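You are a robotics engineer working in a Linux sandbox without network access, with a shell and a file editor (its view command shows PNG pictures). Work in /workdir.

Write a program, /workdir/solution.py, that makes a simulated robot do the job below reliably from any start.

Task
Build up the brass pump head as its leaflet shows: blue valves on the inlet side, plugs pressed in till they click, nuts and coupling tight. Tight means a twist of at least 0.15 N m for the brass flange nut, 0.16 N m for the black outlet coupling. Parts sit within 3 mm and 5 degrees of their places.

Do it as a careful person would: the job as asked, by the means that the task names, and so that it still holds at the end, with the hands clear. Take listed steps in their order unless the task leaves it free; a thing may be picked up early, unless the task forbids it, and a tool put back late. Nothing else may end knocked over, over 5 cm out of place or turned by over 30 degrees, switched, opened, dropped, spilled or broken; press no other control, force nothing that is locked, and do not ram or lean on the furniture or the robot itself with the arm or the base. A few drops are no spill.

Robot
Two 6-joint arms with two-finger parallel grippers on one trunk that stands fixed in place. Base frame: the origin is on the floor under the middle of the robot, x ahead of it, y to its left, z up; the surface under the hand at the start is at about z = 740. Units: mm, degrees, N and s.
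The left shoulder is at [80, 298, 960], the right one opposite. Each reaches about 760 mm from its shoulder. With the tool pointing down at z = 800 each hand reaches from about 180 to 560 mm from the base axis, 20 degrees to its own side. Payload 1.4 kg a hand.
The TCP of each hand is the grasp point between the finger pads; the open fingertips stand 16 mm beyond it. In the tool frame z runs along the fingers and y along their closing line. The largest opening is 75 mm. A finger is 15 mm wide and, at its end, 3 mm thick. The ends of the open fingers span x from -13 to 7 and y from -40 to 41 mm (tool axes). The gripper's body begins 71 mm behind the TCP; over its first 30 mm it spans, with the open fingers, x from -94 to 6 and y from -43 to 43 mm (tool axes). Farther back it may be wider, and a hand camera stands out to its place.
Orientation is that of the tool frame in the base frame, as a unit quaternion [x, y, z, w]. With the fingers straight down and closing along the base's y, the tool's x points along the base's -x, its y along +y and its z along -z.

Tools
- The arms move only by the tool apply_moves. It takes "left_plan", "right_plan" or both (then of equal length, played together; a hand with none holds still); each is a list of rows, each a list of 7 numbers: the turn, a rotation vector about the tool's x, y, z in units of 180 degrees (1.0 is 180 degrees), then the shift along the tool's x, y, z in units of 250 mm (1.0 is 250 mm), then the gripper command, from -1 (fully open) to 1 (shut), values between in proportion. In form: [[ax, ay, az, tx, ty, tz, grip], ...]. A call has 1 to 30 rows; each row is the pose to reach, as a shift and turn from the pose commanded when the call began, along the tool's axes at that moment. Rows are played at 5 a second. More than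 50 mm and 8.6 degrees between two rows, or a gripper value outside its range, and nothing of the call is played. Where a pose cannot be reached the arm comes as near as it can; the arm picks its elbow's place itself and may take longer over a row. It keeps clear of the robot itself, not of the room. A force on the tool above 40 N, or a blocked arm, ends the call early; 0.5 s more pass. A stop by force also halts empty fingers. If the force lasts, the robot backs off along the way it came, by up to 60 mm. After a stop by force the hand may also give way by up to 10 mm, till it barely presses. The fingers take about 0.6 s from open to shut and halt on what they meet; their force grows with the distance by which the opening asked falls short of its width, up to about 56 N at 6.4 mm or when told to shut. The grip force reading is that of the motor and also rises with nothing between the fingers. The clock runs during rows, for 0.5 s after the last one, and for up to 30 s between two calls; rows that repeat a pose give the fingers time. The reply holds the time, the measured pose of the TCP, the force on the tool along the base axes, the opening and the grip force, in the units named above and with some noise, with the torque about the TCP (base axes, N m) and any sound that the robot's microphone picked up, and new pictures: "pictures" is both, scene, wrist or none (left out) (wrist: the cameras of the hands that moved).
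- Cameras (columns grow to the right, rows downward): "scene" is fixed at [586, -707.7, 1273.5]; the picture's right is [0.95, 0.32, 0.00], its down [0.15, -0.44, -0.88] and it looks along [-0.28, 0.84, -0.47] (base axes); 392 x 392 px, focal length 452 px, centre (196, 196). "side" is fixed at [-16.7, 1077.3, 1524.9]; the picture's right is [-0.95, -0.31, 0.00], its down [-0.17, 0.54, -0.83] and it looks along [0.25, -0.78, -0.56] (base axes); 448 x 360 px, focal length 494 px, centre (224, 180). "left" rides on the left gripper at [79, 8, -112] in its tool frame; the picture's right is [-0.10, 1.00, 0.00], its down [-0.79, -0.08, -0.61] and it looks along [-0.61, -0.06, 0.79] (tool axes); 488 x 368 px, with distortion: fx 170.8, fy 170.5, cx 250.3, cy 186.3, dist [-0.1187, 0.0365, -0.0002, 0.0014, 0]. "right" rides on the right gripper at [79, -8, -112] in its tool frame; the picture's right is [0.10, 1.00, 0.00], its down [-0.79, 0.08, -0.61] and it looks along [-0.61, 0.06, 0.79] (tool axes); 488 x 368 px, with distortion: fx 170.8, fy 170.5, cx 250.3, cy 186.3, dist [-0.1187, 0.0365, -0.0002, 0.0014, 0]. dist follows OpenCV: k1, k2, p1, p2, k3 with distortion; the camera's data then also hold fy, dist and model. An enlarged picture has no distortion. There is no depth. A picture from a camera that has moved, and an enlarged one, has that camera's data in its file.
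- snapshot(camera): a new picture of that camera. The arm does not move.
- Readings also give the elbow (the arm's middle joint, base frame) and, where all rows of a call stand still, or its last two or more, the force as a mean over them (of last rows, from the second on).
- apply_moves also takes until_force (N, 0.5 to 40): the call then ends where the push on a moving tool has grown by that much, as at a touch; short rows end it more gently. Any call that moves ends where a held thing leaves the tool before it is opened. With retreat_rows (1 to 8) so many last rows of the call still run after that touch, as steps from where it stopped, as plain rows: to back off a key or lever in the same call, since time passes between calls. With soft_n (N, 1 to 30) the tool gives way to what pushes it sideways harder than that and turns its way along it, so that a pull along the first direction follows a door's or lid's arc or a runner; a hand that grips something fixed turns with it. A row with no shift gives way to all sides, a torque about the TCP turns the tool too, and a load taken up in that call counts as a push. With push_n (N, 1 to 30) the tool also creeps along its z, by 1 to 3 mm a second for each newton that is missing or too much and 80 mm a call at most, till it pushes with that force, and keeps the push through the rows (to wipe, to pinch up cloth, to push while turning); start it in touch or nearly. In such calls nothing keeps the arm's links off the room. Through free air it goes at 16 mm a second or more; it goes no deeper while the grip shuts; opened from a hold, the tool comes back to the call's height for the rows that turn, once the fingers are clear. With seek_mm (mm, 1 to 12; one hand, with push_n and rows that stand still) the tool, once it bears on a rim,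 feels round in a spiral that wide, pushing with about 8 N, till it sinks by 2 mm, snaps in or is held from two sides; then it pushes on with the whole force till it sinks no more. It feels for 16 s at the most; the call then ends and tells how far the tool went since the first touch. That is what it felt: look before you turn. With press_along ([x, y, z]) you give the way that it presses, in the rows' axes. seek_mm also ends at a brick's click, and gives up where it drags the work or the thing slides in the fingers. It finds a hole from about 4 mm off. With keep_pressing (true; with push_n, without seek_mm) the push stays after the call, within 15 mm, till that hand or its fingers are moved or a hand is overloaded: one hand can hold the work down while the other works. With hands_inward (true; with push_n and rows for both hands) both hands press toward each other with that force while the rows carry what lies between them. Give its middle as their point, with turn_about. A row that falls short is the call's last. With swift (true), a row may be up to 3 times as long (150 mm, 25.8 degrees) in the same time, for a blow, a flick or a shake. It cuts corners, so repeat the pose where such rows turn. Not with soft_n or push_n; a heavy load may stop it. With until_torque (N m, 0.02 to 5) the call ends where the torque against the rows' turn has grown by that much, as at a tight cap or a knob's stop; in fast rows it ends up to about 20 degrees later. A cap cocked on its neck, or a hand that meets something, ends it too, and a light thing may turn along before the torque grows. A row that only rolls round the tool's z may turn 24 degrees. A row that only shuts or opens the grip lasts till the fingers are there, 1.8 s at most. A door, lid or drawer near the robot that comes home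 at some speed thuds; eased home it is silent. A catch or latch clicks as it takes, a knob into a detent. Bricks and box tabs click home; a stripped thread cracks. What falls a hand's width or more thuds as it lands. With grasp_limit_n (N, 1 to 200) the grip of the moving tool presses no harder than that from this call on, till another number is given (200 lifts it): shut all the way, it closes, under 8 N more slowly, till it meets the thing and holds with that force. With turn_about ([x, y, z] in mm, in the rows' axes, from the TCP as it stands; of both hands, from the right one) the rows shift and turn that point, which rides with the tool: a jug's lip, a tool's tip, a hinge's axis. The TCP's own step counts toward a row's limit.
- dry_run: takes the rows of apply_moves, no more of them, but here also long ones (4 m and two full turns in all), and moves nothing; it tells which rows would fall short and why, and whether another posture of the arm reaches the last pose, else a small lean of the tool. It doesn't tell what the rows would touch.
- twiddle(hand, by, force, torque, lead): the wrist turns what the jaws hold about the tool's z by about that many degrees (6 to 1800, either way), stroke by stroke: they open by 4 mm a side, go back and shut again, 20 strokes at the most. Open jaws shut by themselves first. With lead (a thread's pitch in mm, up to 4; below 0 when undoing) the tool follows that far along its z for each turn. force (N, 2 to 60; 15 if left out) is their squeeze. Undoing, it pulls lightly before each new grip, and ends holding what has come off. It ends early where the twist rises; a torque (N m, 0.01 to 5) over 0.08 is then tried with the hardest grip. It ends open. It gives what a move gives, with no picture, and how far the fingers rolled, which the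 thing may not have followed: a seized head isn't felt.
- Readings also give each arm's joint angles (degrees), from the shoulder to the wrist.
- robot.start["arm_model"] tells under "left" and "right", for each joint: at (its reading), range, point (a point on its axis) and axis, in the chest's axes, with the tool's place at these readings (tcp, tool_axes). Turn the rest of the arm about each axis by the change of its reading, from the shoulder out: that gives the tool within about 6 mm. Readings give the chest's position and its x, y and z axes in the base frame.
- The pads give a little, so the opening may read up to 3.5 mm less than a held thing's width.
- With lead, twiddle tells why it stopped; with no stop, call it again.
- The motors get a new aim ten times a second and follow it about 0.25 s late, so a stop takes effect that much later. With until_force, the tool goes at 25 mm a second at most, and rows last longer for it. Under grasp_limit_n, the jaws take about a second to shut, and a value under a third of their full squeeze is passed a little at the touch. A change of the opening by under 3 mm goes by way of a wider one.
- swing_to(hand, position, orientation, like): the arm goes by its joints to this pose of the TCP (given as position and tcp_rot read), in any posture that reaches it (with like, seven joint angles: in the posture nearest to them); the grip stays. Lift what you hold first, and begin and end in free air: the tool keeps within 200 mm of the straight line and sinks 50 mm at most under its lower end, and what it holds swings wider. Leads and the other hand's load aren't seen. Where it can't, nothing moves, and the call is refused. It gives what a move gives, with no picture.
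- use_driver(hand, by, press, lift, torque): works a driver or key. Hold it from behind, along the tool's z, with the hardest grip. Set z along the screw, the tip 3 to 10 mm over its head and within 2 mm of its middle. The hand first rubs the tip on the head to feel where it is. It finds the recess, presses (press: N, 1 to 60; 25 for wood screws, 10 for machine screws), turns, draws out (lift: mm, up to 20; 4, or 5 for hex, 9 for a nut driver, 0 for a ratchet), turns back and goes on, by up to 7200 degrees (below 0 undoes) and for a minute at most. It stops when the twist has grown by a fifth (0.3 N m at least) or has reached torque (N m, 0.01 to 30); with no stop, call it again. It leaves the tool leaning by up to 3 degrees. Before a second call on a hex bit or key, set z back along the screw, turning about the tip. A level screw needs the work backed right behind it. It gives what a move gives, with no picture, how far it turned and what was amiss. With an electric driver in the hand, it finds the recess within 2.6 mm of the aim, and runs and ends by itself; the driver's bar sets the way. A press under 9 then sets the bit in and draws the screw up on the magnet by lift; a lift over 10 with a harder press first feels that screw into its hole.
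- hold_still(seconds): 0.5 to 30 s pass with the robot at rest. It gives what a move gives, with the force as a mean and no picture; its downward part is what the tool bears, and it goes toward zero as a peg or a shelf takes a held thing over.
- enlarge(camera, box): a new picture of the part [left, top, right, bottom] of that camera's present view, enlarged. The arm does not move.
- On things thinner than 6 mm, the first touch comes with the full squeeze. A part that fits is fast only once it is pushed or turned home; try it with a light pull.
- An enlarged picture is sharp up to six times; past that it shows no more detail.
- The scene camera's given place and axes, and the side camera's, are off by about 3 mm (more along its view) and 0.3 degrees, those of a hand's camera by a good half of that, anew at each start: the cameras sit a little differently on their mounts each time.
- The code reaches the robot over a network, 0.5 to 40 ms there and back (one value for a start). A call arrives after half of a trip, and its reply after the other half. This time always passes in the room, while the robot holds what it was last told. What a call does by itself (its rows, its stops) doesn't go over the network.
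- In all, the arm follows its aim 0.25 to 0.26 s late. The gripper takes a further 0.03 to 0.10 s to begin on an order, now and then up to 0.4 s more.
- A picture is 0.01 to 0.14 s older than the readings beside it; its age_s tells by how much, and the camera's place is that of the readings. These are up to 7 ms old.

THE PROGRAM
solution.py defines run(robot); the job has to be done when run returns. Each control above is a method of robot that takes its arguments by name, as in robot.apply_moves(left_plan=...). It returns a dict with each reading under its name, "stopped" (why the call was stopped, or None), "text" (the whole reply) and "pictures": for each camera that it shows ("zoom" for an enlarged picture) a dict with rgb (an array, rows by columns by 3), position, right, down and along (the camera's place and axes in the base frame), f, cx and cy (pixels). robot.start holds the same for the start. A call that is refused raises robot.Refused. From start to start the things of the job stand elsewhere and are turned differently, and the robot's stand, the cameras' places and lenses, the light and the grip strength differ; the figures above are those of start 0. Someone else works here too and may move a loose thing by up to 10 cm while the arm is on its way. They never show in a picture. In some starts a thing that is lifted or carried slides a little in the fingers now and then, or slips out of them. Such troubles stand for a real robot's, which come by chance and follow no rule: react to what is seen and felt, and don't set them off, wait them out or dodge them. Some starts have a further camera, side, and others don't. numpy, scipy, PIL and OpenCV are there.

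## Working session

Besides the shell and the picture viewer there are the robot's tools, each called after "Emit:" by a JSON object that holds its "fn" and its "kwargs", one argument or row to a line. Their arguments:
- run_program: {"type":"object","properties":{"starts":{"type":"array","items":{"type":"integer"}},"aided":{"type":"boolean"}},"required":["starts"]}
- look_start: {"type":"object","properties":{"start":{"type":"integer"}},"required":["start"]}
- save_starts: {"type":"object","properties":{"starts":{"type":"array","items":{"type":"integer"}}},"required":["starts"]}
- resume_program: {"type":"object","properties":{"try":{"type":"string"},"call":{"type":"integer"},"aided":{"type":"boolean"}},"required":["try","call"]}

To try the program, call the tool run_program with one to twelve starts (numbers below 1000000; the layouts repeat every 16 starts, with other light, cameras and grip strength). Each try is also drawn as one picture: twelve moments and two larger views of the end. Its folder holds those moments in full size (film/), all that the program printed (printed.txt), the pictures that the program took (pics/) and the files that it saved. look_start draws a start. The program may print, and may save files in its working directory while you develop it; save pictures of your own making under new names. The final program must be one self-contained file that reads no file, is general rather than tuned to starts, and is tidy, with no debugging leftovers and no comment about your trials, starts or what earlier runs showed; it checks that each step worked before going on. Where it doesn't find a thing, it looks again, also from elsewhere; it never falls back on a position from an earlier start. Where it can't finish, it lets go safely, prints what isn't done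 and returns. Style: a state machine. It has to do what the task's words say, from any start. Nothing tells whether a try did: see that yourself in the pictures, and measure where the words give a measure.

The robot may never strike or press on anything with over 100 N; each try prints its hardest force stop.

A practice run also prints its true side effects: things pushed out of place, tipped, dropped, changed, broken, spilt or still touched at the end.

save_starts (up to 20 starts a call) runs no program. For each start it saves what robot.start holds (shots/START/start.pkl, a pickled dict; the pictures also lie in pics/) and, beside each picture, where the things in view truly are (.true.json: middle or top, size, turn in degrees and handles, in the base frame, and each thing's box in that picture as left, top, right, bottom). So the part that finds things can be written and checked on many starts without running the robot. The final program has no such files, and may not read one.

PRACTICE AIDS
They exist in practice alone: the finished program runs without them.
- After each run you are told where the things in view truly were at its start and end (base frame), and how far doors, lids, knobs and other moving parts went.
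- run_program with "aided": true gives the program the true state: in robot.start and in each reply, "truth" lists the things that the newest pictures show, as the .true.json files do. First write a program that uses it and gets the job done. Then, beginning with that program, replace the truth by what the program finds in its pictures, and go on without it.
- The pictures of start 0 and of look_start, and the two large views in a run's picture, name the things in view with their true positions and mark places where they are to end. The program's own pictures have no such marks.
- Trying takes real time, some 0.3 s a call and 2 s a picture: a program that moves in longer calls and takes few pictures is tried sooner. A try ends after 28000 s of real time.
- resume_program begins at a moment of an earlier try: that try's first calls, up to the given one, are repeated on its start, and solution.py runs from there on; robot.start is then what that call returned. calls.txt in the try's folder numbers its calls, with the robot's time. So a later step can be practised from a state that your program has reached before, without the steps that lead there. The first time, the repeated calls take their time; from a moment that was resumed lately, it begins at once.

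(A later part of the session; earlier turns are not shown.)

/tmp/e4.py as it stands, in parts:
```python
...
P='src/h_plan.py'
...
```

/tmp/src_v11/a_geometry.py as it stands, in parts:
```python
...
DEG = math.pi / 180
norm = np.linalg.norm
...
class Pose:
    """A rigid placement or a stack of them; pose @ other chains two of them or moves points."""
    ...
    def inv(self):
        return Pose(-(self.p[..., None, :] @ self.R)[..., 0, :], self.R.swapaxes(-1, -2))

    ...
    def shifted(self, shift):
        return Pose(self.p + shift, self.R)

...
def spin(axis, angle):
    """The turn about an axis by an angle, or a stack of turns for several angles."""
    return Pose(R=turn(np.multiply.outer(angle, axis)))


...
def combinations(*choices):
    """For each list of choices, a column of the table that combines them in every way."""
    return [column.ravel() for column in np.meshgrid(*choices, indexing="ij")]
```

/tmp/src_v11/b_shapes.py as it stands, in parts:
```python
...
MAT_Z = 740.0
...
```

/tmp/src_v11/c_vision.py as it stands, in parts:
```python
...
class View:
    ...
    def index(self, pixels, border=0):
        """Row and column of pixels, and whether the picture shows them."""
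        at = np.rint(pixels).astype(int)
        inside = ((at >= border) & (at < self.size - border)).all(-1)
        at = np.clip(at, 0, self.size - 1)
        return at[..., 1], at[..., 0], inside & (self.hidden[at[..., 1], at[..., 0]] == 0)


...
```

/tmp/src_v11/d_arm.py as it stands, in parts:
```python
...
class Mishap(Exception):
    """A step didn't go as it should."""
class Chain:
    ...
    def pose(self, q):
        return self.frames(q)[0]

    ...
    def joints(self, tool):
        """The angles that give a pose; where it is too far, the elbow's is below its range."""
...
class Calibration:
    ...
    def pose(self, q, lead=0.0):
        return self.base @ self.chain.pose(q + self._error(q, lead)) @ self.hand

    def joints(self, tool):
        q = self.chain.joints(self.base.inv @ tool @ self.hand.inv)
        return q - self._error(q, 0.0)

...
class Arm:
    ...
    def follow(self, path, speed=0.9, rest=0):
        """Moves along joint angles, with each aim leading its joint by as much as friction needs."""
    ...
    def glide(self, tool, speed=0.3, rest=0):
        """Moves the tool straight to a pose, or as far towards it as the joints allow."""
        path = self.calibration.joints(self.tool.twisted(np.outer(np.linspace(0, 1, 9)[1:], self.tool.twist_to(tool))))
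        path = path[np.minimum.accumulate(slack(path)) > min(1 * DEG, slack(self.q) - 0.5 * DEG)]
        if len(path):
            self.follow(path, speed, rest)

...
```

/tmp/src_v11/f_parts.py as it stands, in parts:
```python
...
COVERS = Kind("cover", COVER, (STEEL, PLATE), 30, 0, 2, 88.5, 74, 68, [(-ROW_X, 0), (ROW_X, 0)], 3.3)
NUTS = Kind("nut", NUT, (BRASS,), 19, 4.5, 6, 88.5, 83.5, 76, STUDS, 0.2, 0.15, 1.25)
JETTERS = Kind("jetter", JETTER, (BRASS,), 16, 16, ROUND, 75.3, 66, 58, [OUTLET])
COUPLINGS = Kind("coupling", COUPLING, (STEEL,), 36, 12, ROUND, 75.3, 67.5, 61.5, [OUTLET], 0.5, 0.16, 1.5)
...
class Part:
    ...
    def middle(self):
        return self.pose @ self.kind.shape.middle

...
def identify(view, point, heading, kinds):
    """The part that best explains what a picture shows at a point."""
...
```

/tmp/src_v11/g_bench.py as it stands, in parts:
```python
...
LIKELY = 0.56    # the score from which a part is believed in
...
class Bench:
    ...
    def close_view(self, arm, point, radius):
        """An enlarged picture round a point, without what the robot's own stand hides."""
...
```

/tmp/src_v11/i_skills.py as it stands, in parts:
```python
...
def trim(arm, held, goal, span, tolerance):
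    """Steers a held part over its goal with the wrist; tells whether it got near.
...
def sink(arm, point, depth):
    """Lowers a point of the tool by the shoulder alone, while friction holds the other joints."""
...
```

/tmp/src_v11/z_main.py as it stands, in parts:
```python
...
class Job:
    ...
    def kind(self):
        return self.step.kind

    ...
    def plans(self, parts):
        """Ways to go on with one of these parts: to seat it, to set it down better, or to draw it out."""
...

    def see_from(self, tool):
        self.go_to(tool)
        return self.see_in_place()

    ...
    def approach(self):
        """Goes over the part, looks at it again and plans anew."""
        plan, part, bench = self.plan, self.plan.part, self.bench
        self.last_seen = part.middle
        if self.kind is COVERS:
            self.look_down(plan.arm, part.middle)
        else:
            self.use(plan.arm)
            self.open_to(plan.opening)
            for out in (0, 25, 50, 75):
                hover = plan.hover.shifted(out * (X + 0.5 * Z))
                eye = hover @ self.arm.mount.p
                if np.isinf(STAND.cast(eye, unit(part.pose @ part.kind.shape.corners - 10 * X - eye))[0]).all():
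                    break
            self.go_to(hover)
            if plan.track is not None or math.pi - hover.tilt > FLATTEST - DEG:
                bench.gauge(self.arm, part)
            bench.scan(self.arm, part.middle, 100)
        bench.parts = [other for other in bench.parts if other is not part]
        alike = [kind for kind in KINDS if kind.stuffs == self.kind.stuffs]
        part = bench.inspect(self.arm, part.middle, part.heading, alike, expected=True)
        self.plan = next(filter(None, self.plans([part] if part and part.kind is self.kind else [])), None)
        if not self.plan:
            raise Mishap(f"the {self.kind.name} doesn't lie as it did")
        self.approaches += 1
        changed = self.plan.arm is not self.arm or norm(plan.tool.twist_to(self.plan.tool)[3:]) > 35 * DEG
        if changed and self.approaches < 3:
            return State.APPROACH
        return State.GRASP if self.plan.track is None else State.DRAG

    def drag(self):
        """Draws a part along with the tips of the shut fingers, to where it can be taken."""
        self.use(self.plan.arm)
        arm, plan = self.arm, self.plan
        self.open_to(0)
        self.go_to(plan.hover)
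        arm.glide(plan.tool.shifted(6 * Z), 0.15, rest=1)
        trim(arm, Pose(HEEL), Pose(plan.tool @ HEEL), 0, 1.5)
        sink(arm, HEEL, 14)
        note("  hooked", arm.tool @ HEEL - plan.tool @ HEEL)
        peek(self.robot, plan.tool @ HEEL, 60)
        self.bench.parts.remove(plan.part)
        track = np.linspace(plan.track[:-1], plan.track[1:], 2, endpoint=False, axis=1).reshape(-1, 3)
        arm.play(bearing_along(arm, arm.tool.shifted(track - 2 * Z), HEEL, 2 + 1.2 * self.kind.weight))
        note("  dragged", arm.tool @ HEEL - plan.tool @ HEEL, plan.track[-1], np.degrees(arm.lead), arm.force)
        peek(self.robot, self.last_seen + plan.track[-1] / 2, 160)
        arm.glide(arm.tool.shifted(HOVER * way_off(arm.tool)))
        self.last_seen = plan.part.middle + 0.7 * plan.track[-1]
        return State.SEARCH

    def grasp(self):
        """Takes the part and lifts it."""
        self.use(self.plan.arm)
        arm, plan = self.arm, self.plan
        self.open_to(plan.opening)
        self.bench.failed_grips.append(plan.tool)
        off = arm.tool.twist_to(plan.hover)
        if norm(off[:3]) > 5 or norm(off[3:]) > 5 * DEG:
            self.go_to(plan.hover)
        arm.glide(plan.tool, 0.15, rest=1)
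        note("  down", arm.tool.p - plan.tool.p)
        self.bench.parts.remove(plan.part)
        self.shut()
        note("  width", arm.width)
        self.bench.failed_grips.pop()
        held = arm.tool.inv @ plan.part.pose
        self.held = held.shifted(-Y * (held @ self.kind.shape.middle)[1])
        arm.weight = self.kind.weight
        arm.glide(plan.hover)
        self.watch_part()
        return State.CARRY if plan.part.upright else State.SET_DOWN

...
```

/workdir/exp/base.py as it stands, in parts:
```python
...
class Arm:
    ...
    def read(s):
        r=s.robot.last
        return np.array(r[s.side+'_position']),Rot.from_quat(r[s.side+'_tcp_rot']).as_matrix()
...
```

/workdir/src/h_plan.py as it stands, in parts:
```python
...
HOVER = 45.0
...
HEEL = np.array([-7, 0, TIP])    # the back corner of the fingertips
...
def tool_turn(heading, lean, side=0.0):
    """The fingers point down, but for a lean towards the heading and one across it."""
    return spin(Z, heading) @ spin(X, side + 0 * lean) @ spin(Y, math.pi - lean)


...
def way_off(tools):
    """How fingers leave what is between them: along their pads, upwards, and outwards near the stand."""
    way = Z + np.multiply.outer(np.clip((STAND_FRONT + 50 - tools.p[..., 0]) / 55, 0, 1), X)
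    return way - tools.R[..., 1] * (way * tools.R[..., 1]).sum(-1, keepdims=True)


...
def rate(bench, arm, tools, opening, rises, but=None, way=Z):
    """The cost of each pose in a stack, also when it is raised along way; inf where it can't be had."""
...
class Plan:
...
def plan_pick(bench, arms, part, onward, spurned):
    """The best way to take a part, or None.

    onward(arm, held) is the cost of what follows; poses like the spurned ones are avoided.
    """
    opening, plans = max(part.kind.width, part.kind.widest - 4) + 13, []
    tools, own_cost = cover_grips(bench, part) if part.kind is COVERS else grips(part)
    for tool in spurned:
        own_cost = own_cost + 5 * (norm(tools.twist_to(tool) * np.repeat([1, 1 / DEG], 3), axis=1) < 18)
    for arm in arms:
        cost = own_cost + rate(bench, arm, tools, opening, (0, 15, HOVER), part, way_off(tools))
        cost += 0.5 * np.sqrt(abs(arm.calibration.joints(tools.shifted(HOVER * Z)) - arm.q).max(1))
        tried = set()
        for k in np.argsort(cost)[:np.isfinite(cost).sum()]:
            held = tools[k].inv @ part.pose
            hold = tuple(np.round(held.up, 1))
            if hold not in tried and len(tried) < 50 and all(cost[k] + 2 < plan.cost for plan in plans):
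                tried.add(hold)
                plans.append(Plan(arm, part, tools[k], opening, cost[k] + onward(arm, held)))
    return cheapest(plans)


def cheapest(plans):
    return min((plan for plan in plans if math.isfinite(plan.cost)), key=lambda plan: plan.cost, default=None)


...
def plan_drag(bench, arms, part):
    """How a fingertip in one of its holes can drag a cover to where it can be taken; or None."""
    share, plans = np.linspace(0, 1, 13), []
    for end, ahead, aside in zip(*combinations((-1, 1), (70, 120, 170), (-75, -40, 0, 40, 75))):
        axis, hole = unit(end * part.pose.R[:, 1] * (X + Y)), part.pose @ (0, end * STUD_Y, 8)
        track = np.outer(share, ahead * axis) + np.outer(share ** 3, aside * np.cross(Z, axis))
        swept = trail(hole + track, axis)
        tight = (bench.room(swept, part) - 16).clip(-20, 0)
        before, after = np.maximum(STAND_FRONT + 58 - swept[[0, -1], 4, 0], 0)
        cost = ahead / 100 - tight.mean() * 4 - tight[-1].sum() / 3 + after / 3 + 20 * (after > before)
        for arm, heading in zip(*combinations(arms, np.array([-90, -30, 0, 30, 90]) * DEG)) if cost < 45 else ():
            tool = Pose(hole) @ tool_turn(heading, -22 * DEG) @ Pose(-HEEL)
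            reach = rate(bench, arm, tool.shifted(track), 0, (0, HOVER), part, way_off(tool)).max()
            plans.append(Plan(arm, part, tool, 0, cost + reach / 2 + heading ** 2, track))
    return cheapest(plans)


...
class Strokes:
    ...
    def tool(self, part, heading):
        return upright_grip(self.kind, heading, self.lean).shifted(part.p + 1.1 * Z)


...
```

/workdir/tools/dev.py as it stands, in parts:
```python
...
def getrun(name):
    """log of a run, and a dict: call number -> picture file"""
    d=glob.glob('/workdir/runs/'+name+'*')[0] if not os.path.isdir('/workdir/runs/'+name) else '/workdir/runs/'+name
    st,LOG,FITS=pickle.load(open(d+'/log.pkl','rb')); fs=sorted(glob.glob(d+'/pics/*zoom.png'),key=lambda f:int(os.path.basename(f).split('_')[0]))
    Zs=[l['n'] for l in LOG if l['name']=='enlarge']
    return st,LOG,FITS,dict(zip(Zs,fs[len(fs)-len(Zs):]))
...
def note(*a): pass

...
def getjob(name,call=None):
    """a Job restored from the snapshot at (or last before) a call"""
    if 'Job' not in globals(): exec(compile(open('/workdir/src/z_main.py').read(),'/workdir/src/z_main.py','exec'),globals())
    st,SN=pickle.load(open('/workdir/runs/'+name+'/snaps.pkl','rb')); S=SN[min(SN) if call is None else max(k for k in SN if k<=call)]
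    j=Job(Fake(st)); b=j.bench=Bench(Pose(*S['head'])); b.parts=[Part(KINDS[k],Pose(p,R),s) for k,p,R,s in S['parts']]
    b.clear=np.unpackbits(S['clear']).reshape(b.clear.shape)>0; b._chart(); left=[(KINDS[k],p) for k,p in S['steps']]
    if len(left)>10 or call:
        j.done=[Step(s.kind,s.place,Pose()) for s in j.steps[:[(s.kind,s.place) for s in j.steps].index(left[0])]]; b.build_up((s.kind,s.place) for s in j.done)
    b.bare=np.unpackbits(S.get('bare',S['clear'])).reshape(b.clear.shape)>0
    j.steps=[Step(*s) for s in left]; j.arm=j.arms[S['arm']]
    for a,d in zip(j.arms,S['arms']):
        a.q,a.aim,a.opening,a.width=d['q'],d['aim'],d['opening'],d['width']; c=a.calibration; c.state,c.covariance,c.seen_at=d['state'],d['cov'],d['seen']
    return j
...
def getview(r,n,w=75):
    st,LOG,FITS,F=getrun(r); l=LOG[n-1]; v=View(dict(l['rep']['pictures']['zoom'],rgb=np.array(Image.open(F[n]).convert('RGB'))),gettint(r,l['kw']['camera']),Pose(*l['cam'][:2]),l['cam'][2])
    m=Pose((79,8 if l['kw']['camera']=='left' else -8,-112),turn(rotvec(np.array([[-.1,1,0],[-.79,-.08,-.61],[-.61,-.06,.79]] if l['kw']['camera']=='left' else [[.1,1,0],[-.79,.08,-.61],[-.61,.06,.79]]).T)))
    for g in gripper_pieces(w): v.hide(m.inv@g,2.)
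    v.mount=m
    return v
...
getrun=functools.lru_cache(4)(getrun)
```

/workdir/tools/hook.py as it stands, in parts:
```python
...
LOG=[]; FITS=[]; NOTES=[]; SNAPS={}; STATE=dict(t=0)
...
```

```bash
cd /workdir && cat > /tmp/g5.py <<'E'
from dev import *
r='036_start92'; st,LOG,FITS,F=getrun(r)
for l in LOG[70:76]:
    print(l['name'],[t for t in l['rep'].get('truth') or [] if 'cover' in str(t)])
E
./py /tmp/g5.py | cut -c1-700; sed -n '/CHOOSE/,$p' runs/036_start92/notes.txt | cut -c1-170 | head -60
```

```text
apply_moves [{'name': 'black valve cover', 'centre': [173.0, 48.0, 744.0], 'size': [180.0, 30.0, 8.0], 'yaw': -91.0, 'tilt': 0, 'foot_top_z': [740.0, 748.0]}, {'name': 'black valve cover', 'centre': [286.0, 55.0, 756.0], 'size': [180.0, 30.0, 8.0], 'yaw': -94.0, 'tilt': 0, 'foot_top_z': [752.0, 760.0]}]
enlarge [{'name': 'black valve cover', 'centre': [173.0, 48.0, 744.0], 'size': [180.0, 30.0, 8.0], 'yaw': -91.0, 'tilt': 0, 'foot_top_z': [740.0, 748.0]}, {'name': 'black valve cover', 'centre': [286.0, 55.0, 756.0], 'size': [180.0, 30.0, 8.0], 'yaw': -94.0, 'tilt': 0, 'foot_top_z': [752.0, 760.0]}]
enlarge [{'name': 'black valve cover', 'centre': [173.0, 48.0, 744.0], 'size': [180.0, 30.0, 8.0], 'yaw': -91.0, 'tilt': 0, 'foot_top_z': [740.0, 748.0]}, {'name': 'black valve cover', 'centre': [286.0, 55.0, 756.0], 'size': [180.0, 30.0, 8.0], 'yaw': -94.0, 'tilt': 0, 'foot_top_z': [752.0, 760.0]}]
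apply_moves [{'name': 'black valve cover', 'centre': [173.0, 48.0, 744.0], 'size': [180.0, 30.0, 8.0], 'yaw': -91.0, 'tilt': 0, 'foot_top_z': [740.0, 748.0]}, {'name': 'black valve cover', 'centre': [286.0, 55.0, 756.0], 'size': [180.0, 30.0, 8.0], 'yaw': -94.0, 'tilt': 0, 'foot_top_z': [752.0, 760.0]}]
enlarge [{'name': 'black valve cover', 'centre': [173.0, 48.0, 744.0], 'size': [180.0, 30.0, 8.0], 'yaw': -91.0, 'tilt': 0, 'foot_top_z': [740.0, 748.0]}, {'name': 'black valve cover', 'centre': [286.0, 55.0, 756.0], 'size': [180.0, 30.0, 8.0], 'yaw': -94.0, 'tilt': 0, 'foot_top_z': [752.0, 760.0]}]
enlarge [{'name': 'black valve cover', 'centre': [173.0, 48.0, 744.0], 'size': [180.0, 30.0, 8.0], 'yaw': -91.0, 'tilt': 0, 'foot_top_z': [740.0, 748.0]}, {'name': 'black valve cover', 'centre': [286.0, 55.0, 756.0], 'size': [180.0, 30.0, 8.0], 'yaw': -94.0, 'tilt': 0, 'foot_top_z': [752.0, 760.0]}]
[65 62s] CHOOSE cover (-27.0, 0)
[65 62s]   plan None
[65 62s]   plan None
[65 62s]   dragplan right 7.29 [53. 40. 111. 41. -18. 51.] [165.53 -31.64 747.59] [71.72 -171.41 0.]
[65 62s] APPROACH
[69 73s]   identify cover 0.69 [170.5 41.4 755.6] tilt 6 heading 0
[69 73s]   plan None
[69 73s]   plan None
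[69 73s]   dragplan right 4.33 [52. 37. 110. 45. -18. 50.] [171.45 -34.01 765.7] [76.7 -169.24 0.]
[69 73s] DRAG
[71 82s] HOVERPIC [170.26 41.09 751.59] [-0.08 0.06 0.01]
[74 85s] DOWN [2.44 0.75 1.24] [1.6 -1.3 3.6]
[77 85s]   trim [-0.92 -3.38 -0.] [0.32 1.34 0.56 -0.65 -0.86 0.43]
[78 87s]   trim [-0.15 0.25 -0.] [0.15 0.43 0.3 -0.65 -0.87 0.42]
[79 89s]   hooked [-2.79 -2.76 -5.19]
[81 94s]   dragged [79.32 -162.31 -18.08] [76.7 -169.24 0.] [-0.34 1.17 -0.39 0.96 0.71 -0.79] [-3.1 -1.5 2.1]
[83 96s] SEARCH
[87 99s]   identify cover 0.60 [171.1 -29.7 745.3] tilt 1 heading -2
[87 99s] CHOOSE cover (-27.0, 0)
[87 99s]   plan None
[87 99s]   plan None
[87 99s]   dragplan right 6.54 [43. 33. 125. 37. -15. 41.] [168.94 -105.76 748.] [71.52 -122.11 0.]
[87 99s] APPROACH
[91 106s]   identify cover 0.65 [173.9 -28. 752.9] tilt 5 heading 0
[91 106s]   plan None
[91 106s]   plan None
[91 106s]   dragplan right 4.39 [43. 31. 124. 41. -15. 41.] [173.69 -103.38 763.66] [74.56 -120.27 0.]
[91 106s] DRAG
[93 116s] HOVERPIC [173.85 -28.39 748.95] [-0.09 0.02 -0.]
[96 120s] DOWN [2.81 0.57 0.82] [1.1 -1.4 2.7]
[99 120s]   trim [-1.84 -4.12 -0.] [0.35 1.45 0.32 -0.44 -0.94 0.75]
[100 121s]   trim [-1.76 -0.28 -0.] [0.09 0.38 0.26 -0.7 -0.82 0.32]
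[101 123s]   trim [0.33 -0.08 -0.] [0.1 0.34 0.28 -0.74 -0.9 0.32]
[102 125s]   hooked [-4. -4.17 -6.24]
[104 130s]   dragged [76.56 -117.9 -18.4] [74.56 -120.27 0.] [-0.23 1.42 -0.6 0.96 0.64 -0.44] [-4.1 -1. 2.7]
[106 132s] SEARCH
[110 135s]   identify cover 0.62 [170.5 -57.1 745.2] tilt 1 heading -3
[110 135s] CHOOSE cover (-27.0, 0)
[110 135s]   plan None
[110 135s]   plan None
[110 135s]   dragplan right 7.65 [40. 31. 130. 35. -14. 38.] [165.98 -133.02 748.22] [70.69 -74.35 0.]
[110 135s] APPROACH
[115 142s]   identify cover 0.64 [170.2 -55.6 744.] tilt 0 heading -4
[115 142s]   plan None
[115 142s]   plan None
[115 142s]   dragplan right 7.85 [40. 31. 130. 35. -14. 38.] [165.44 -131.46 747.63] [70.48 -74.55 0.]
[115 142s] DRAG
[117 151s] HOVERPIC [170.16 -55.57 740.01] [0.01 0. -0.06]
[120 155s] DOWN [2.95 0.24 0.] [1.2 -2.5 2.6]
[123 155s]   trim [-2.4 -4.04 -0.] [0.48 1.06 0.29 -0.32 -0.8 0.62]
[124 156s]   trim [1.56 1.04 -0.] [0.16 0.31 0.24 0.88 -0.89 0.39]
[125 158s]   trim [-0.48 -0.31 -0.] [0.14 0.31 0.2 0.79 -0.34 0.22]
[126 160s]   hooked [-8.06 -1.21 0.15]
[128 165s]   dragged [53.29 -67.43 -1.85] [70.48 -74.55 0.] [-0.62 1.7 -0.61 -2.73 2.85 -0.93] [-5.4 1. 6.6]
[130 168s] SEARCH
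[134 171s]   identify cover 0.73 [202.7 -121.7 743.8] tilt 0 heading 10
[134 171s] CHOOSE cover (-27.0, 0)
[134 171s]   plan None
[134 171s]   plan None
[134 171s]   dragplan right 18.68 [23. 33. 127. 40. -8. 21.] [215.87 -196.54 747.99] [12.12 -68.94 0.]
```

```bash
cd /workdir && cat > /tmp/g5.py <<'E'
from dev import *
import re
for d in sorted(glob.glob(f'runs/{sys.argv[1]}_*')):
    r=d[5:]; st,LOG,FITS,F=getrun(r)
    for l in [l for l in LOG if 'hov' in l]:
        n=l['n']; P=Part(COVERS,Pose(*l['hov'][:2])); tool=Pose(*l['hov'][3:5])
        drag=abs((P.pose.inv@(tool@HEEL))[1])>60
        T=None
        for m in (n,n-1,n+2,n+3,n+4):
            c=[t for t in LOG[min(m,len(LOG))-1]['rep'].get('truth') or [] if t['name']=='black valve cover' and norm(t['centre']-P.middle)<30]
            if c: T=c[0]; break
        if T is None: print(r,n,'no truth'); continue
        v=getview(r,n,0 if drag else 43); v.hidden=cv2.imdecode(l['hov'][2],0)
        Q=identify(v,P.middle,P.heading,[COVERS])
        c=np.array(T['centre'])
        print(r[9:],n,'drag' if drag else 'pick',c,T['tilt'],'| look',(P.middle-c).round(1),round(P.pose.tilt/DEG),'| hover',(Q.middle-c).round(1),round(Q.pose.tilt/DEG),round(Q.score,2))
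E
./py /tmp/g5.py 036
```

```text
110 73 drag [189.  28. 751.] 31 | look [-1.8  3.5 -0. ] 33 | hover [-3.5  3.   0.3] 33 0.59
110 95 drag [196. 137. 744.] 0 | look [-2.3  3.7 -1. ] 0 | hover [-3.4  4.7 -0.2] 0 0.63
110 118 drag [195. 136. 744.] 0 | look [-2.   3.4 -1.1] 0 | hover [-3.2  4.5 -0.2] 0 0.63
110 141 drag [193. 133. 744.] 0 | look [-2.   3.8 -1. ] 0 | hover [-3.  5.  0.] 0 0.63
110 166 drag [193. 131. 744.] 0 | look [-2.5  4.2 -0.6] 0 | hover [-3.8  4.6 -0.3] 0 0.58
110 190 pick [234. 181. 744.] 0 | look [-2.5  3.6 -0.5] 1 | hover [-4.1  3.   0.6] 1 0.67
125 70 pick [ 202. -111.  756.] 0 | look [-0.7  3.3 -0.4] 0 | hover [-3.2 11.6 -6.9] 23 0.71
125 92 drag [ 186. -109.  751.] 28 | look [-0.4  3.  -0.1] 30 | hover [-1.3  3.6  0.4] 31 0.68
125 116 drag [178. -80. 744.] 0 | look [1.1 3.2 8.6] 6 | hover [-2.4  3.6  0.3] 0 0.62
125 139 drag [179. -77. 744.] 0 | look [0.6 2.7 8.2] 6 | hover [-2.8  3.5  0.5] 0 0.61
125 163 drag [179. -76. 744.] 0 | look [0.8 3.8 8.8] 6 | hover [-2.4  4.6  0.6] 0 0.6
125 185 drag [180. -74. 744.] 0 | look [0.2 3.6 8.7] 6 | hover [-3.3  4.1  0.3] 0 0.61
127 73 drag [ 192. -155.  754.] 6 | look [-5.9  3.8 -8.5] 0 | hover [-5.   4.4 -2.6] 5 0.69
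127 95 pick [ 211. -258.  744.] 0 | look [-5.   4.  -0.9] 0 | hover [-5.5  2.5 -1.5] 0 0.77
172 71 drag [173.  48. 744.] 0 | look [ 3.7 -0.9 10.4] 5 | hover [ 0.6  1.5 -1.1] 0 0.54
172 96 drag [190. -75. 744.] 0 | look [ 0.9 -0.   0.9] 0 | hover [ 0.8  0.9 -1.7] 0 0.65
172 120 drag [ 211. -130.  744.] 0 | look [ 1.7  0.  -0.1] 0 | hover [-2.3  1.6 12. ] 5 0.61
172 144 pick [213. -77. 744.] 0 | look [ 1.2  1.2 -0. ] 1 | hover [ 1.5  0.6 -2.6] 0 0.78
173 79 pick [ 202. -111.  756.] 0 | look [ 2.8  0.8 -3.6] 4 | hover [2.1 1.3 0. ] 0 0.74
173 100 drag [ 187. -111.  751.] 29 | look [ 2.8  1.1 -0.8] 32 | hover [1.5 1.6 0.3] 32 0.64
173 128 pick [212.   3. 744.] 0 | look [ 3.   2.3 -0.6] 0 | hover [2.6 1.8 0.7] 0 0.75
175 70 pick [ 192. -155.  754.] 6 | look [ 5.6 -0.9 -2.3] 5 | hover [ 5.8 -1.2 -2.1] 6 0.76
175 91 drag [ 175. -152.  744.] 0 | look [ 5.3 -1.  -0.9] 0 | hover [ 5.1 -0.9 -0.8] 0 0.58
175 113 pick [ 206. -253.  744.] 0 | look [ 4.9 -1.6 -0.6] 0 | hover [ 5.1 -2.  -1.8] 0 0.78
185 77 pick [205. -82. 752.] 5 | look [ 3.2 -0.2 -0. ] 5 | hover [ 3.9 -0.5 -0. ] 4 0.69
189 68 pick [ 202. -111.  756.] 0 | look [-4.3  2.5 -0.8] 0 | hover [-4.9  2.7 -0.4] 0 0.73
191 72 pick [ 192. -155.  754.] 6 | look [ 3.7 -1.5 -2.2] 5 | hover [ 2.9 -3.5 -2. ] 6 0.76
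191 92 drag [ 177. -154.  750.] 26 | look [ 3.1 -2.5  0.3] 28 | hover [ 2.7 -2.4 -0.3] 28 0.59
191 119 drag [ 174. -160.  744.] 0 | look [ 2.8 -2.2 -0.8] 0 | hover [ 2.4 -2.2 -1.1] 0 0.57
191 153 pick [ 282. -142.  756.] 0 | look [ 3.9 -2.  -0.8] 0 | hover [ 4.5 -1.3 -0.6] 0 0.73
201 75 pick [205. -82. 752.] 5 | look [-2.   0.2  0.3] 5 | hover [-1.7 -0.9  0.5] 4 0.74
92 73 drag [173.  48. 744.] 0 | look [-2.5 -6.6 11.6] 6 | hover [-7.6 -1.4  0.5] 0 0.66
92 95 drag [177. -24. 744.] 0 | look [-3.1 -4.   8.9] 5 | hover [-6.6 -3.1 -0.6] 0 0.62
92 119 drag [176. -52. 744.] 0 | look [-5.8 -3.6  0. ] 0 | hover [-6.8 -2.  -0.7] 0 0.64
92 148 drag [ 208. -118.  744.] 0 | look [-5.2 -3.6 -0.4] 0 | hover [-6.4 -2.4  0.1] 0 0.59
92 173 drag [215. -76. 744.] 0 | look [-4.6 -3.6 -0.3] 0 | hover [-4.8 -2.9  0.6] 1 0.75
92 196 drag [ 210. -124.  744.] 0 | look [-4.9 -3.9 -0.6] 0 | hover [-5.5 -3.5 -0.3] 1 0.74
95 80 pick [ 192. -155.  754.] 6 | look [ 1.   6.3 -2.3] 5 | hover [ 0.4  5.8 -2.2] 5 0.68
95 100 pick [ 282. -142.  756.] 0 | look [ 1.2  7.3 -1. ] 1 | hover [ 1.8  6.9 -1.4] 0 0.67
```

```bash
cd /workdir && for s in 110 191 172 175 127 173; do echo == $s; grep -h "dragplan\|hooked\|dragged\|MISHAP" runs/036_start$s/notes.txt | awk '/dragplan/{p=$0;next}{if(p)print p;p="";print}' | cut -c1-150; done
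```

```text
== 110
[69 78s]   dragplan left 7.66 [-42. 33. 122. 40. 15. -39.] [184.68 107.44 754.45] [39.51 120.16 0.]
[79 95s]   hooked [-9.1 3.62 -5.49]
[81 100s]   dragged [25.33 112.69 -8.63] [39.51 120.16 0.] [0.5 1.27 -0.57 -2.55 -3.06 1.06] [-5.2 -1.4 6.4]
[91 111s]   dragplan left 16.51 [-48. 38. 116. 40. 17. -45.] [179.45 66.03 747.2] [26.16 -76.26 0.]
[101 125s]   hooked [-0.12 -2.75 1.7]
[103 130s]   dragged [15.29 -51.14 -6.55] [26.16 -76.26 0.] [0.02 1.59 -1.4 -4.23 -0.29 -0.1] [-6.3 7.2 4.2]
[114 142s]   dragplan left 17.71 [-49. 38. 116. 40. 17. -45.] [177.8 64.89 747.01] [25.23 -76.57 0.]
[124 156s]   hooked [-2.52 -1.47 1.97]
[126 161s]   dragged [13.38 -52.05 -6.34] [25.23 -76.57 0.] [-0. 1.53 -1.21 -4.01 -0.46 -0.11] [-5.4 7.6 5.7]
[137 172s]   dragplan left 18.47 [-49. 38. 116. 39. 17. -46.] [174.33 62.72 747.26] [23.63 -77.08 0.]
[149 190s]   hooked [-1.75 -1.11 1.73]
[151 196s]   dragged [11.23 -49.64 -6.62] [23.63 -77.08 0.] [0.04 1.54 -1.39 -4.27 -0.32 -0.31] [-4.8 6.5 5.3]
[162 207s]   dragplan left 16.11 [-11. 27. 138. 30. 14. -38.] [208.02 209.16 747.15] [89.15 50.76 -0.]
[173 224s]   hooked [-14.55 -0.57 -0.21]
[175 230s]   dragged [60.23 47.23 -1.12] [89.15 50.76 -0.] [0.53 1.64 -0.78 -3.73 -1.87 0.48] [-4.6 -1.3 7.1]
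== 191
[78 87s] MISHAP the fingers didn't close on the cover
[88 100s]   dragplan right 1.85 [18. 29. 134. 39. -4. 16.] [196.61 -230.68 754.2] [67.71 -106.84 0.]
[102 122s]   hooked [-12.64 -3.13 -3.25]
[104 128s]   dragged [51.74 -100.56 -10.66] [67.71 -106.84 0.] [-0.68 1.27 -0.96 -2.1 1.12 -0.88] [-4.3 2.6 4.4]
[115 140s]   dragplan right 1.82 [5. 27. 142. 31. -10. 32.] [191.55 -236.79 746.97] [87.12 -54.18 -0.]
[126 159s]   hooked [-19.99 4.74 3.38]
[128 165s]   dragged [58.25 -48.34 -3.4] [87.12 -54.18 -0.] [-0.33 1.51 -1.26 -2.15 0.41 0.04] [-4.2 1. 4.2]
[134 170s]   dragplan right 7.74 [20. 27. 141. 34. -5. 18.] [165.75 -233.01 747.52] [78.26 -66.33 -0.]
[139 176s] MISHAP the cover doesn't lie as it did
== 172
[67 74s]   dragplan right 2.99 [52. 38. 109. 46. -18. 50.] [176.56 -28.23 765.08] [74.58 -170.19 0.]
[80 94s]   hooked [-3.67 -3.59 -7.66]
[82 99s]   dragged [74.44 -164.45 -20.08] [74.58 -170.19 0.] [-0.27 1.24 -0.61 0.81 0.82 -0.8] [-4.9 -0.8 2.6]
[92 109s]   dragplan right 3.14 [33. 33. 127. 38. -12. 31.] [198.12 -150.72 748.58] [46.47 -65.89 -0.]
[102 123s]   hooked [-5.16 -0.3 -1.64]
[104 128s]   dragged [31.37 -57.72 -2.6] [46.47 -65.89 -0.] [-0.73 1.61 -0.85 -3.28 3.23 -1.13] [-6.4 2.5 6.1]
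[116 146s]   dragplan left 12.14 [-56. 53. 84. 54. 21. -56.] [198.19 -55.4 748.17] [25.85 76.37 0.]
[126 159s]   hooked [-1.89 1.07 -2.05]
[128 164s]   dragged [5.73 58.79 -3.08] [25.85 76.37 0.] [1.75 1.51 0.64 -1.3 -7.4 2.1] [-5.1 -3.6 5.4]
== 175
[76 83s] MISHAP the fingers didn't close on the cover
[87 96s]   dragplan right 1.85 [19. 29. 137. 37. -5. 17.] [189.72 -228.45 746.91] [89.28 -109.79 -0.]
[97 115s]   hooked [-20.36 -2.68 -0.98]
[99 121s]   dragged [52.65 -101.78 -1.31] [89.28 -109.79 -0.] [-0.43 1.52 -1.2 -4.78 1.46 -0.96] [-5.7 2.1 8.]
== 127
[69 77s]   dragplan right 1.87 [17. 30. 131. 41. -4. 15.] [201.43 -225.59 749.73] [63.4 -109.46 0.]
[79 92s]   hooked [-19.13 -3.35 -3.06]
[81 98s]   dragged [34.05 -100.98 -5.24] [63.4 -109.46 0.] [-0.51 1.42 -1.05 -4.1 1.71 -0.91] [-5.1 3.3 6.7]
== 173
[85 98s] MISHAP the fingers didn't close on the cover
[96 116s]   dragplan left 2.01 [-56. 49. 92. 51. 20. -54.] [187.59 -33.88 753.42] [74.88 120.07 -0.]
[108 133s]   hooked [-5.6 2.94 -4.68]
[110 139s]   dragged [56.6 112.54 -6.31] [74.88 120.07 -0.] [0.7 2.23 -0.61 -2.06 -4.11 1.07] [-5.5 -0.4 7.2]
```

```bash
cd /workdir && python3 - <<'E'
p='src/z_main.py'; s=open(p).read()
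old=s[s.index("        arm.glide(plan.tool.shifted(6 * Z), 0.15, rest=1)\n        trim(arm, Pose(HEEL)"):s.index('        note("  hooked"')]
new='''        if self.kind is COVERS:
            self.hook_hole()
        else:
            arm.glide(plan.tool.shifted(6 * Z), 0.15, rest=1)
            trim(arm, Pose(HEEL), Pose(plan.tool @ HEEL), 0, 1.5)
            sink(arm, HEEL, 14)
'''
s=s.replace(old,new)
s=s.replace('''    def see_from(self, tool):
''','''    def hook_hole(self):
        """Sets the fingertips into a cover's hole, after a close look and a first approach that shows the miss."""
        arm, part, tool = self.arm, self.plan.part, self.plan.tool
        view, hole = self.bench.close_view(arm, part.middle, 115), tool @ HEEL
        seen = view and identify(view, part.middle, part.heading, [COVERS])
        if seen and seen.score > LIKELY - 0.05:
            hole = seen.pose @ part.pose.inv @ hole
        tool = tool.shifted(hole - tool @ HEEL)
        for last in (4, -3):
            way = np.array([20 * way_off(tool) + 8 * Z, 9 * Z, last * Z])
            arm.follow(arm.calibration.joints(tool.shifted(way)), 0.12, rest=1)
            note("  landed", arm.tool @ HEEL - hole)
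            tool = tool.shifted((hole - arm.tool @ HEEL) * (X + Y))

    def see_from(self, tool):
''')
s=s.replace('''        note("  down", arm.tool.p - plan.tool.p)
''','''        note("  down", arm.tool.p - plan.tool.p)
        if arm.tool.p[2] > plan.tool.p[2] + 6.5:
            arm.glide(plan.hover)
            raise Mishap(f"the fingers are held up beside the {self.kind.name}")
''')
open(p,'w').write(s)
E
cat > exp/x15.py <<'E'
CAP=330
_init=Job.__init__
def _i(j,r):
    _init(j,r); j.steps=[s for s in j.steps if s.kind is COVERS]
Job.__init__=_i
_plans=Job.plans
def _p(j,parts):
    yield from _plans(j,sorted([p for p in parts if p.middle[0]<262],key=lambda p:p.middle[0])[:1])
Job.plans=_p
def _c(j): print('got it'); return None
Job.carry=_c
E
cat > /tmp/g6.py <<'E'
from dev import *
j=getjob('036_start191',135); b=j.bench
print([(p.kind.name,p.middle.round()) for p in b.parts if p.middle[0]<300])
b.parts=[p for p in b.parts if p.kind in (COVERS,NUTS,JETTERS,COUPLINGS)]
part=min((p for p in b.parts if p.kind is COVERS),key=lambda p:p.middle[0])
for x in (175,165,160,155,150,145,140):
  for y,h in ((-158,0),(-158,6),(-60,0),(40,0)):
    part.pose=Pose((x,y,MAT_Z))@spin(Z,h*DEG)
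    t0=time.time(); p=plan_drag(b,j.arms,part)
    print(x,y,h,p and (p.arm.side,round(p.cost,1),np.degrees(p.arm.calibration.joints(p.tool)).round(),p.tool.R[:,2],(p.tool@HEEL).round(),p.track[-1].round()),round(time.time()-t0,1))
E
./py /tmp/g6.py
```

```text
[('red valve', array([218.,   5., 755.])), ('plug', array([284.,  16., 750.])), ('plug', array([297.,  84., 750.])), ('blue valve', array([280., 156., 755.])), ('red valve', array([286., 218., 755.])), ('cover', array([ 286., -144.,  755.])), ('nut', array([ 230., -473.,  747.])), ('nut', array([ 207., -425.,  747.])), ('jetter', array([ 286., -406.,  753.])), ('cover', array([ 162., -157.,  744.]))]
175 -158 0 ('left', np.float64(3.5), array([-60.,  56.,  80.,  57.,  19., -59.]), array([-0.37,  0.  , -0.93]), array([175., -82., 748.]), array([ 75., 170.,   0.])) 2.4
175 -158 6 ('right', np.float64(1.8), array([ 19.,  29., 137.,  36.,  -4.,  16.]), array([-0.37,  0.  , -0.93]), array([ 183., -234.,  748.]), array([ 82., -62.,  -0.])) 1.5
175 -60 0 ('left', np.float64(3.4), array([-52.,  42., 107.,  46.,  17., -51.]), array([-0.37,  0.  , -0.93]), array([175.,  16., 748.]), array([ 75., 170.,   0.])) 2.1
175 40 0 ('left', np.float64(3.9), array([-40.,  33., 127.,  39.,  14., -38.]), array([-0.37,  0.  , -0.93]), array([175., 116., 748.]), array([ 75., 120.,   0.])) 1.4
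165 -158 0 None 1.0
165 -158 6 ('right', np.float64(2.9), array([ 19.,  27., 140.,  35.,  -5.,  17.]), array([-0.37,  0.  , -0.93]), array([ 173., -234.,  748.]), array([  87., -112.,   -0.])) 1.2
165 -60 0 None 1.1
165 40 0 None 0.9
160 -158 0 None 0.9
160 -158 6 ('right', np.float64(4.8), array([ 20.,  27., 141.,  34.,  -5.,  17.]), array([-0.37,  0.  , -0.93]), array([ 168., -234.,  748.]), array([  87., -112.,   -0.])) 0.9
160 -60 0 None 0.9
160 40 0 None 0.9
155 -158 0 None 0.9
155 -158 6 None 1.2
155 -60 0 None 1.4
155 40 0 None 1.4
150 -158 0 None 1.4
150 -158 6 None 1.2
150 -60 0 None 1.4
150 40 0 None 1.0
145 -158 0 None 1.0
145 -158 6 None 0.7
145 -60 0 None 0.9
145 40 0 None 1.0
140 -158 0 None 0.9
140 -158 6 None 0.8
140 -60 0 None 1.1
140 40 0 None 1.0
```

```bash
cd /workdir && cat > /tmp/g7.py <<'E'
from dev import *
j=getjob('036_start191',135); b=j.bench
b.parts=[p for p in b.parts if p.kind in (COVERS,NUTS,JETTERS,COUPLINGS)]
part=min((p for p in b.parts if p.kind is COVERS),key=lambda p:p.middle[0])
H,L,S=combinations(np.array([-90,-60,-30,0,30,60,90]),np.array([-22,-32,-42]),np.array([0,-15,15,-30,30]))
for x in (168,160,152,144,135):
  for y in (-234,-82,16,116):
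    hole=np.array([x,y,748.]); tools=Pose(hole)@tool_turn(H*DEG,L*DEG,S*DEG)@Pose(-HEEL)
    out=[]
    for a in j.arms:
        c=rate(b,a,tools,0,(0,HOVER),part,way_off(tools))
        out+=[(round(c[k]),a.side[0],int(H[k]),int(L[k]),int(S[k])) for k in np.flatnonzero(np.isfinite(c))]
    print(x,y,len(out),[o for o in sorted(out) if o[4]==0][:4],[o for o in sorted(out) if o[4]][:3])
E
./py /tmp/g7.py
```

```text
168 -234 21 [(1, 'r', -30, -32, 0), (1, 'r', 0, -22, 0), (1, 'r', 30, -32, 0), (2, 'r', 0, -32, 0)] [(1, 'r', -60, -32, -30), (1, 'r', -60, -22, -30), (1, 'r', -30, -32, -15)]
168 -82 28 [(1, 'r', 0, -22, 0), (2, 'l', 0, -22, 0), (2, 'l', 30, -32, 0), (2, 'r', -30, -32, 0)] [(1, 'r', -30, -22, -15), (1, 'r', 0, -22, -15), (1, 'r', 30, -22, 15)]
168 16 39 [(1, 'r', 0, -22, 0), (2, 'l', 0, -32, 0), (2, 'l', 30, -32, 0), (2, 'r', -30, -32, 0)] [(1, 'l', -30, -22, -15), (1, 'l', 30, -22, 15), (1, 'r', -30, -22, -15)]
168 116 28 [(1, 'l', -30, -32, 0), (1, 'l', 0, -32, 0), (2, 'l', 30, -32, 0), (2, 'r', -30, -32, 0)] [(1, 'l', -60, -22, -30), (1, 'l', -30, -32, -15), (1, 'l', 0, -32, 15)]
160 -234 13 [(2, 'r', 0, -32, 0), (3, 'r', -30, -42, 0)] [(1, 'r', -60, -32, -30), (1, 'r', -60, -22, -30), (1, 'r', -30, -32, -15)]
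160 -82 11 [(3, 'r', 0, -32, 0), (4, 'l', 0, -32, 0)] [(2, 'l', -30, -22, -30), (2, 'l', 30, -32, 15), (2, 'r', -60, -32, -30)]
160 16 18 [(2, 'l', 0, -32, 0), (2, 'r', 0, -32, 0), (3, 'l', 30, -42, 0), (4, 'l', 0, -42, 0)] [(2, 'l', -60, -22, -30), (2, 'l', -30, -32, -30), (2, 'l', 0, -32, -30)]
160 116 14 [(3, 'l', 0, -42, 0), (3, 'l', 30, -42, 0), (3, 'r', -30, -42, 0), (4, 'l', -30, -42, 0)] [(1, 'l', 60, -22, 30), (2, 'l', -60, -32, -30), (2, 'l', -60, -22, -30)]
152 -234 0 [] []
152 -82 0 [] []
152 16 2 [(4, 'l', 0, -42, 0), (4, 'r', 0, -42, 0)] []
152 116 1 [(3, 'l', 0, -42, 0)] []
144 -234 0 [] []
144 -82 0 [] []
144 16 0 [] []
144 116 0 [] []
135 -234 0 [] []
135 -82 0 [] []
135 16 0 [] []
135 116 0 [] []
```

```bash
cd /workdir && python3 - <<'E'
p='src/h_plan.py'; s=open(p).read()
old=s[s.index("        for arm, heading in zip(*combinations(arms, np.array([-90, -30, 0, 30, 90])"):s.index('    return cheapest(plans)\n\n\ndef plan_rake')]
new='''        for arm, heading, lean in stances if cost < 45 else ():
            tool = Pose(hole) @ tool_turn(heading, lean) @ Pose(-HEEL)
            reach = rate(bench, arm, tool.shifted(track), 0, (0, HOVER), part, way_off(tool)).max()
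            plans.append(Plan(arm, part, tool, 0, cost + reach / 2 + heading ** 2 + 4 * lean ** 2, track))
'''
s=s.replace(old,new)
s=s.replace('''    share, plans = np.linspace(0, 1, 13), []
''','''    share, plans = np.linspace(0, 1, 13), []
    stances = list(zip(*combinations(arms, np.array([-90, -30, 0, 30, 90]) * DEG, np.array([-22, -32, -42]) * DEG)))
''')
open(p,'w').write(s)
E
sed -i 's/for x in (175,165,160,155,150,145,140)/for x in (175,165,160,155)/' /tmp/g6.py; ./py /tmp/g6.py | sed 's/array//g; s/np.float64//' | tail -16; python3 tools/build.py exp/x15.py
```

```text
175 -158 0 ('left', (4.1), ([-60.,  56.,  80.,  57.,  19., -59.]), ([-0.37,  0.  , -0.93]), ([175., -82., 748.]), ([ 75., 170.,   0.])) 5.4
175 -158 6 ('right', (2.3), ([ 19.,  29., 137.,  36.,  -4.,  16.]), ([-0.37,  0.  , -0.93]), ([ 183., -234.,  748.]), ([ 82., -62.,  -0.])) 4.8
175 -60 0 ('left', (4.0), ([-52.,  42., 107.,  46.,  17., -51.]), ([-0.37,  0.  , -0.93]), ([175.,  16., 748.]), ([ 75., 170.,   0.])) 5.3
175 40 0 ('left', (4.5), ([-40.,  33., 127.,  39.,  14., -38.]), ([-0.37,  0.  , -0.93]), ([175., 116., 748.]), ([ 75., 120.,   0.])) 4.9
165 -158 0 ('left', (8.5), ([-56.,  47., 104.,  33.,  32., -86.]), ([-0.46, -0.26, -0.85]), ([165., -82., 748.]), ([ 75., 170.,   0.])) 3.4
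165 -158 6 ('right', (3.5), ([ 19.,  27., 140.,  35.,  -5.,  17.]), ([-0.37,  0.  , -0.93]), ([ 173., -234.,  748.]), ([  87., -112.,   -0.])) 4.1
165 -60 0 ('left', (8.1), ([-51.,  49., 101.,  53.,  24., -46.]), ([-0.53,  0.  , -0.85]), ([165.,  16., 748.]), ([ 75., 170.,   0.])) 3.3
165 40 0 ('left', (8.5), ([-38.,  40., 121.,  47.,  19., -34.]), ([-0.53,  0.  , -0.85]), ([165., 116., 748.]), ([ 75., 120.,   0.])) 3.2
160 -158 0 ('right', (10.3), ([ 18.,  36., 134.,  42.,  -7.,  15.]), ([-0.53,  0.  , -0.85]), ([ 160., -234.,  748.]), ([  75., -120.,    0.])) 3.2
160 -158 6 ('right', (4.2), ([ 33.,  38., 129.,  46.,   1.,   2.]), ([-0.46, -0.26, -0.85]), ([ 168., -234.,  748.]), ([  92., -161.,   -0.])) 3.5
160 -60 0 ('left', (9.8), ([-51.,  48., 103.,  52.,  25., -47.]), ([-0.53,  0.  , -0.85]), ([160.,  16., 748.]), ([ 75., 170.,   0.])) 3.3
160 40 0 ('left', (12.1), ([-36.,  49., 113.,  56.,  24., -29.]), ([-0.67,  0.  , -0.74]), ([160., 116., 748.]), ([ 75., 120.,   0.])) 3.1
155 -158 0 None 2.8
155 -158 6 ('right', (7.6), ([ 18.,  36., 133.,  42.,  -7.,  15.]), ([-0.53,  0.  , -0.85]), ([ 163., -234.,  748.]), ([  87., -112.,   -0.])) 2.7
155 -60 0 ('left', (13.6), ([-49.,  56.,  95.,  61.,  31., -41.]), ([-0.67,  0.  , -0.74]), ([155.,  16., 748.]), ([ 75., 170.,   0.])) 3.5
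155 40 0 ('left', (13.7), ([-37.,  48., 114.,  55.,  24., -29.]), ([-0.67,  0.  , -0.74]), ([155., 116., 748.]), ([ 75., 170.,   0.])) 2.4
built ['exp/x15.py'] 2311
```

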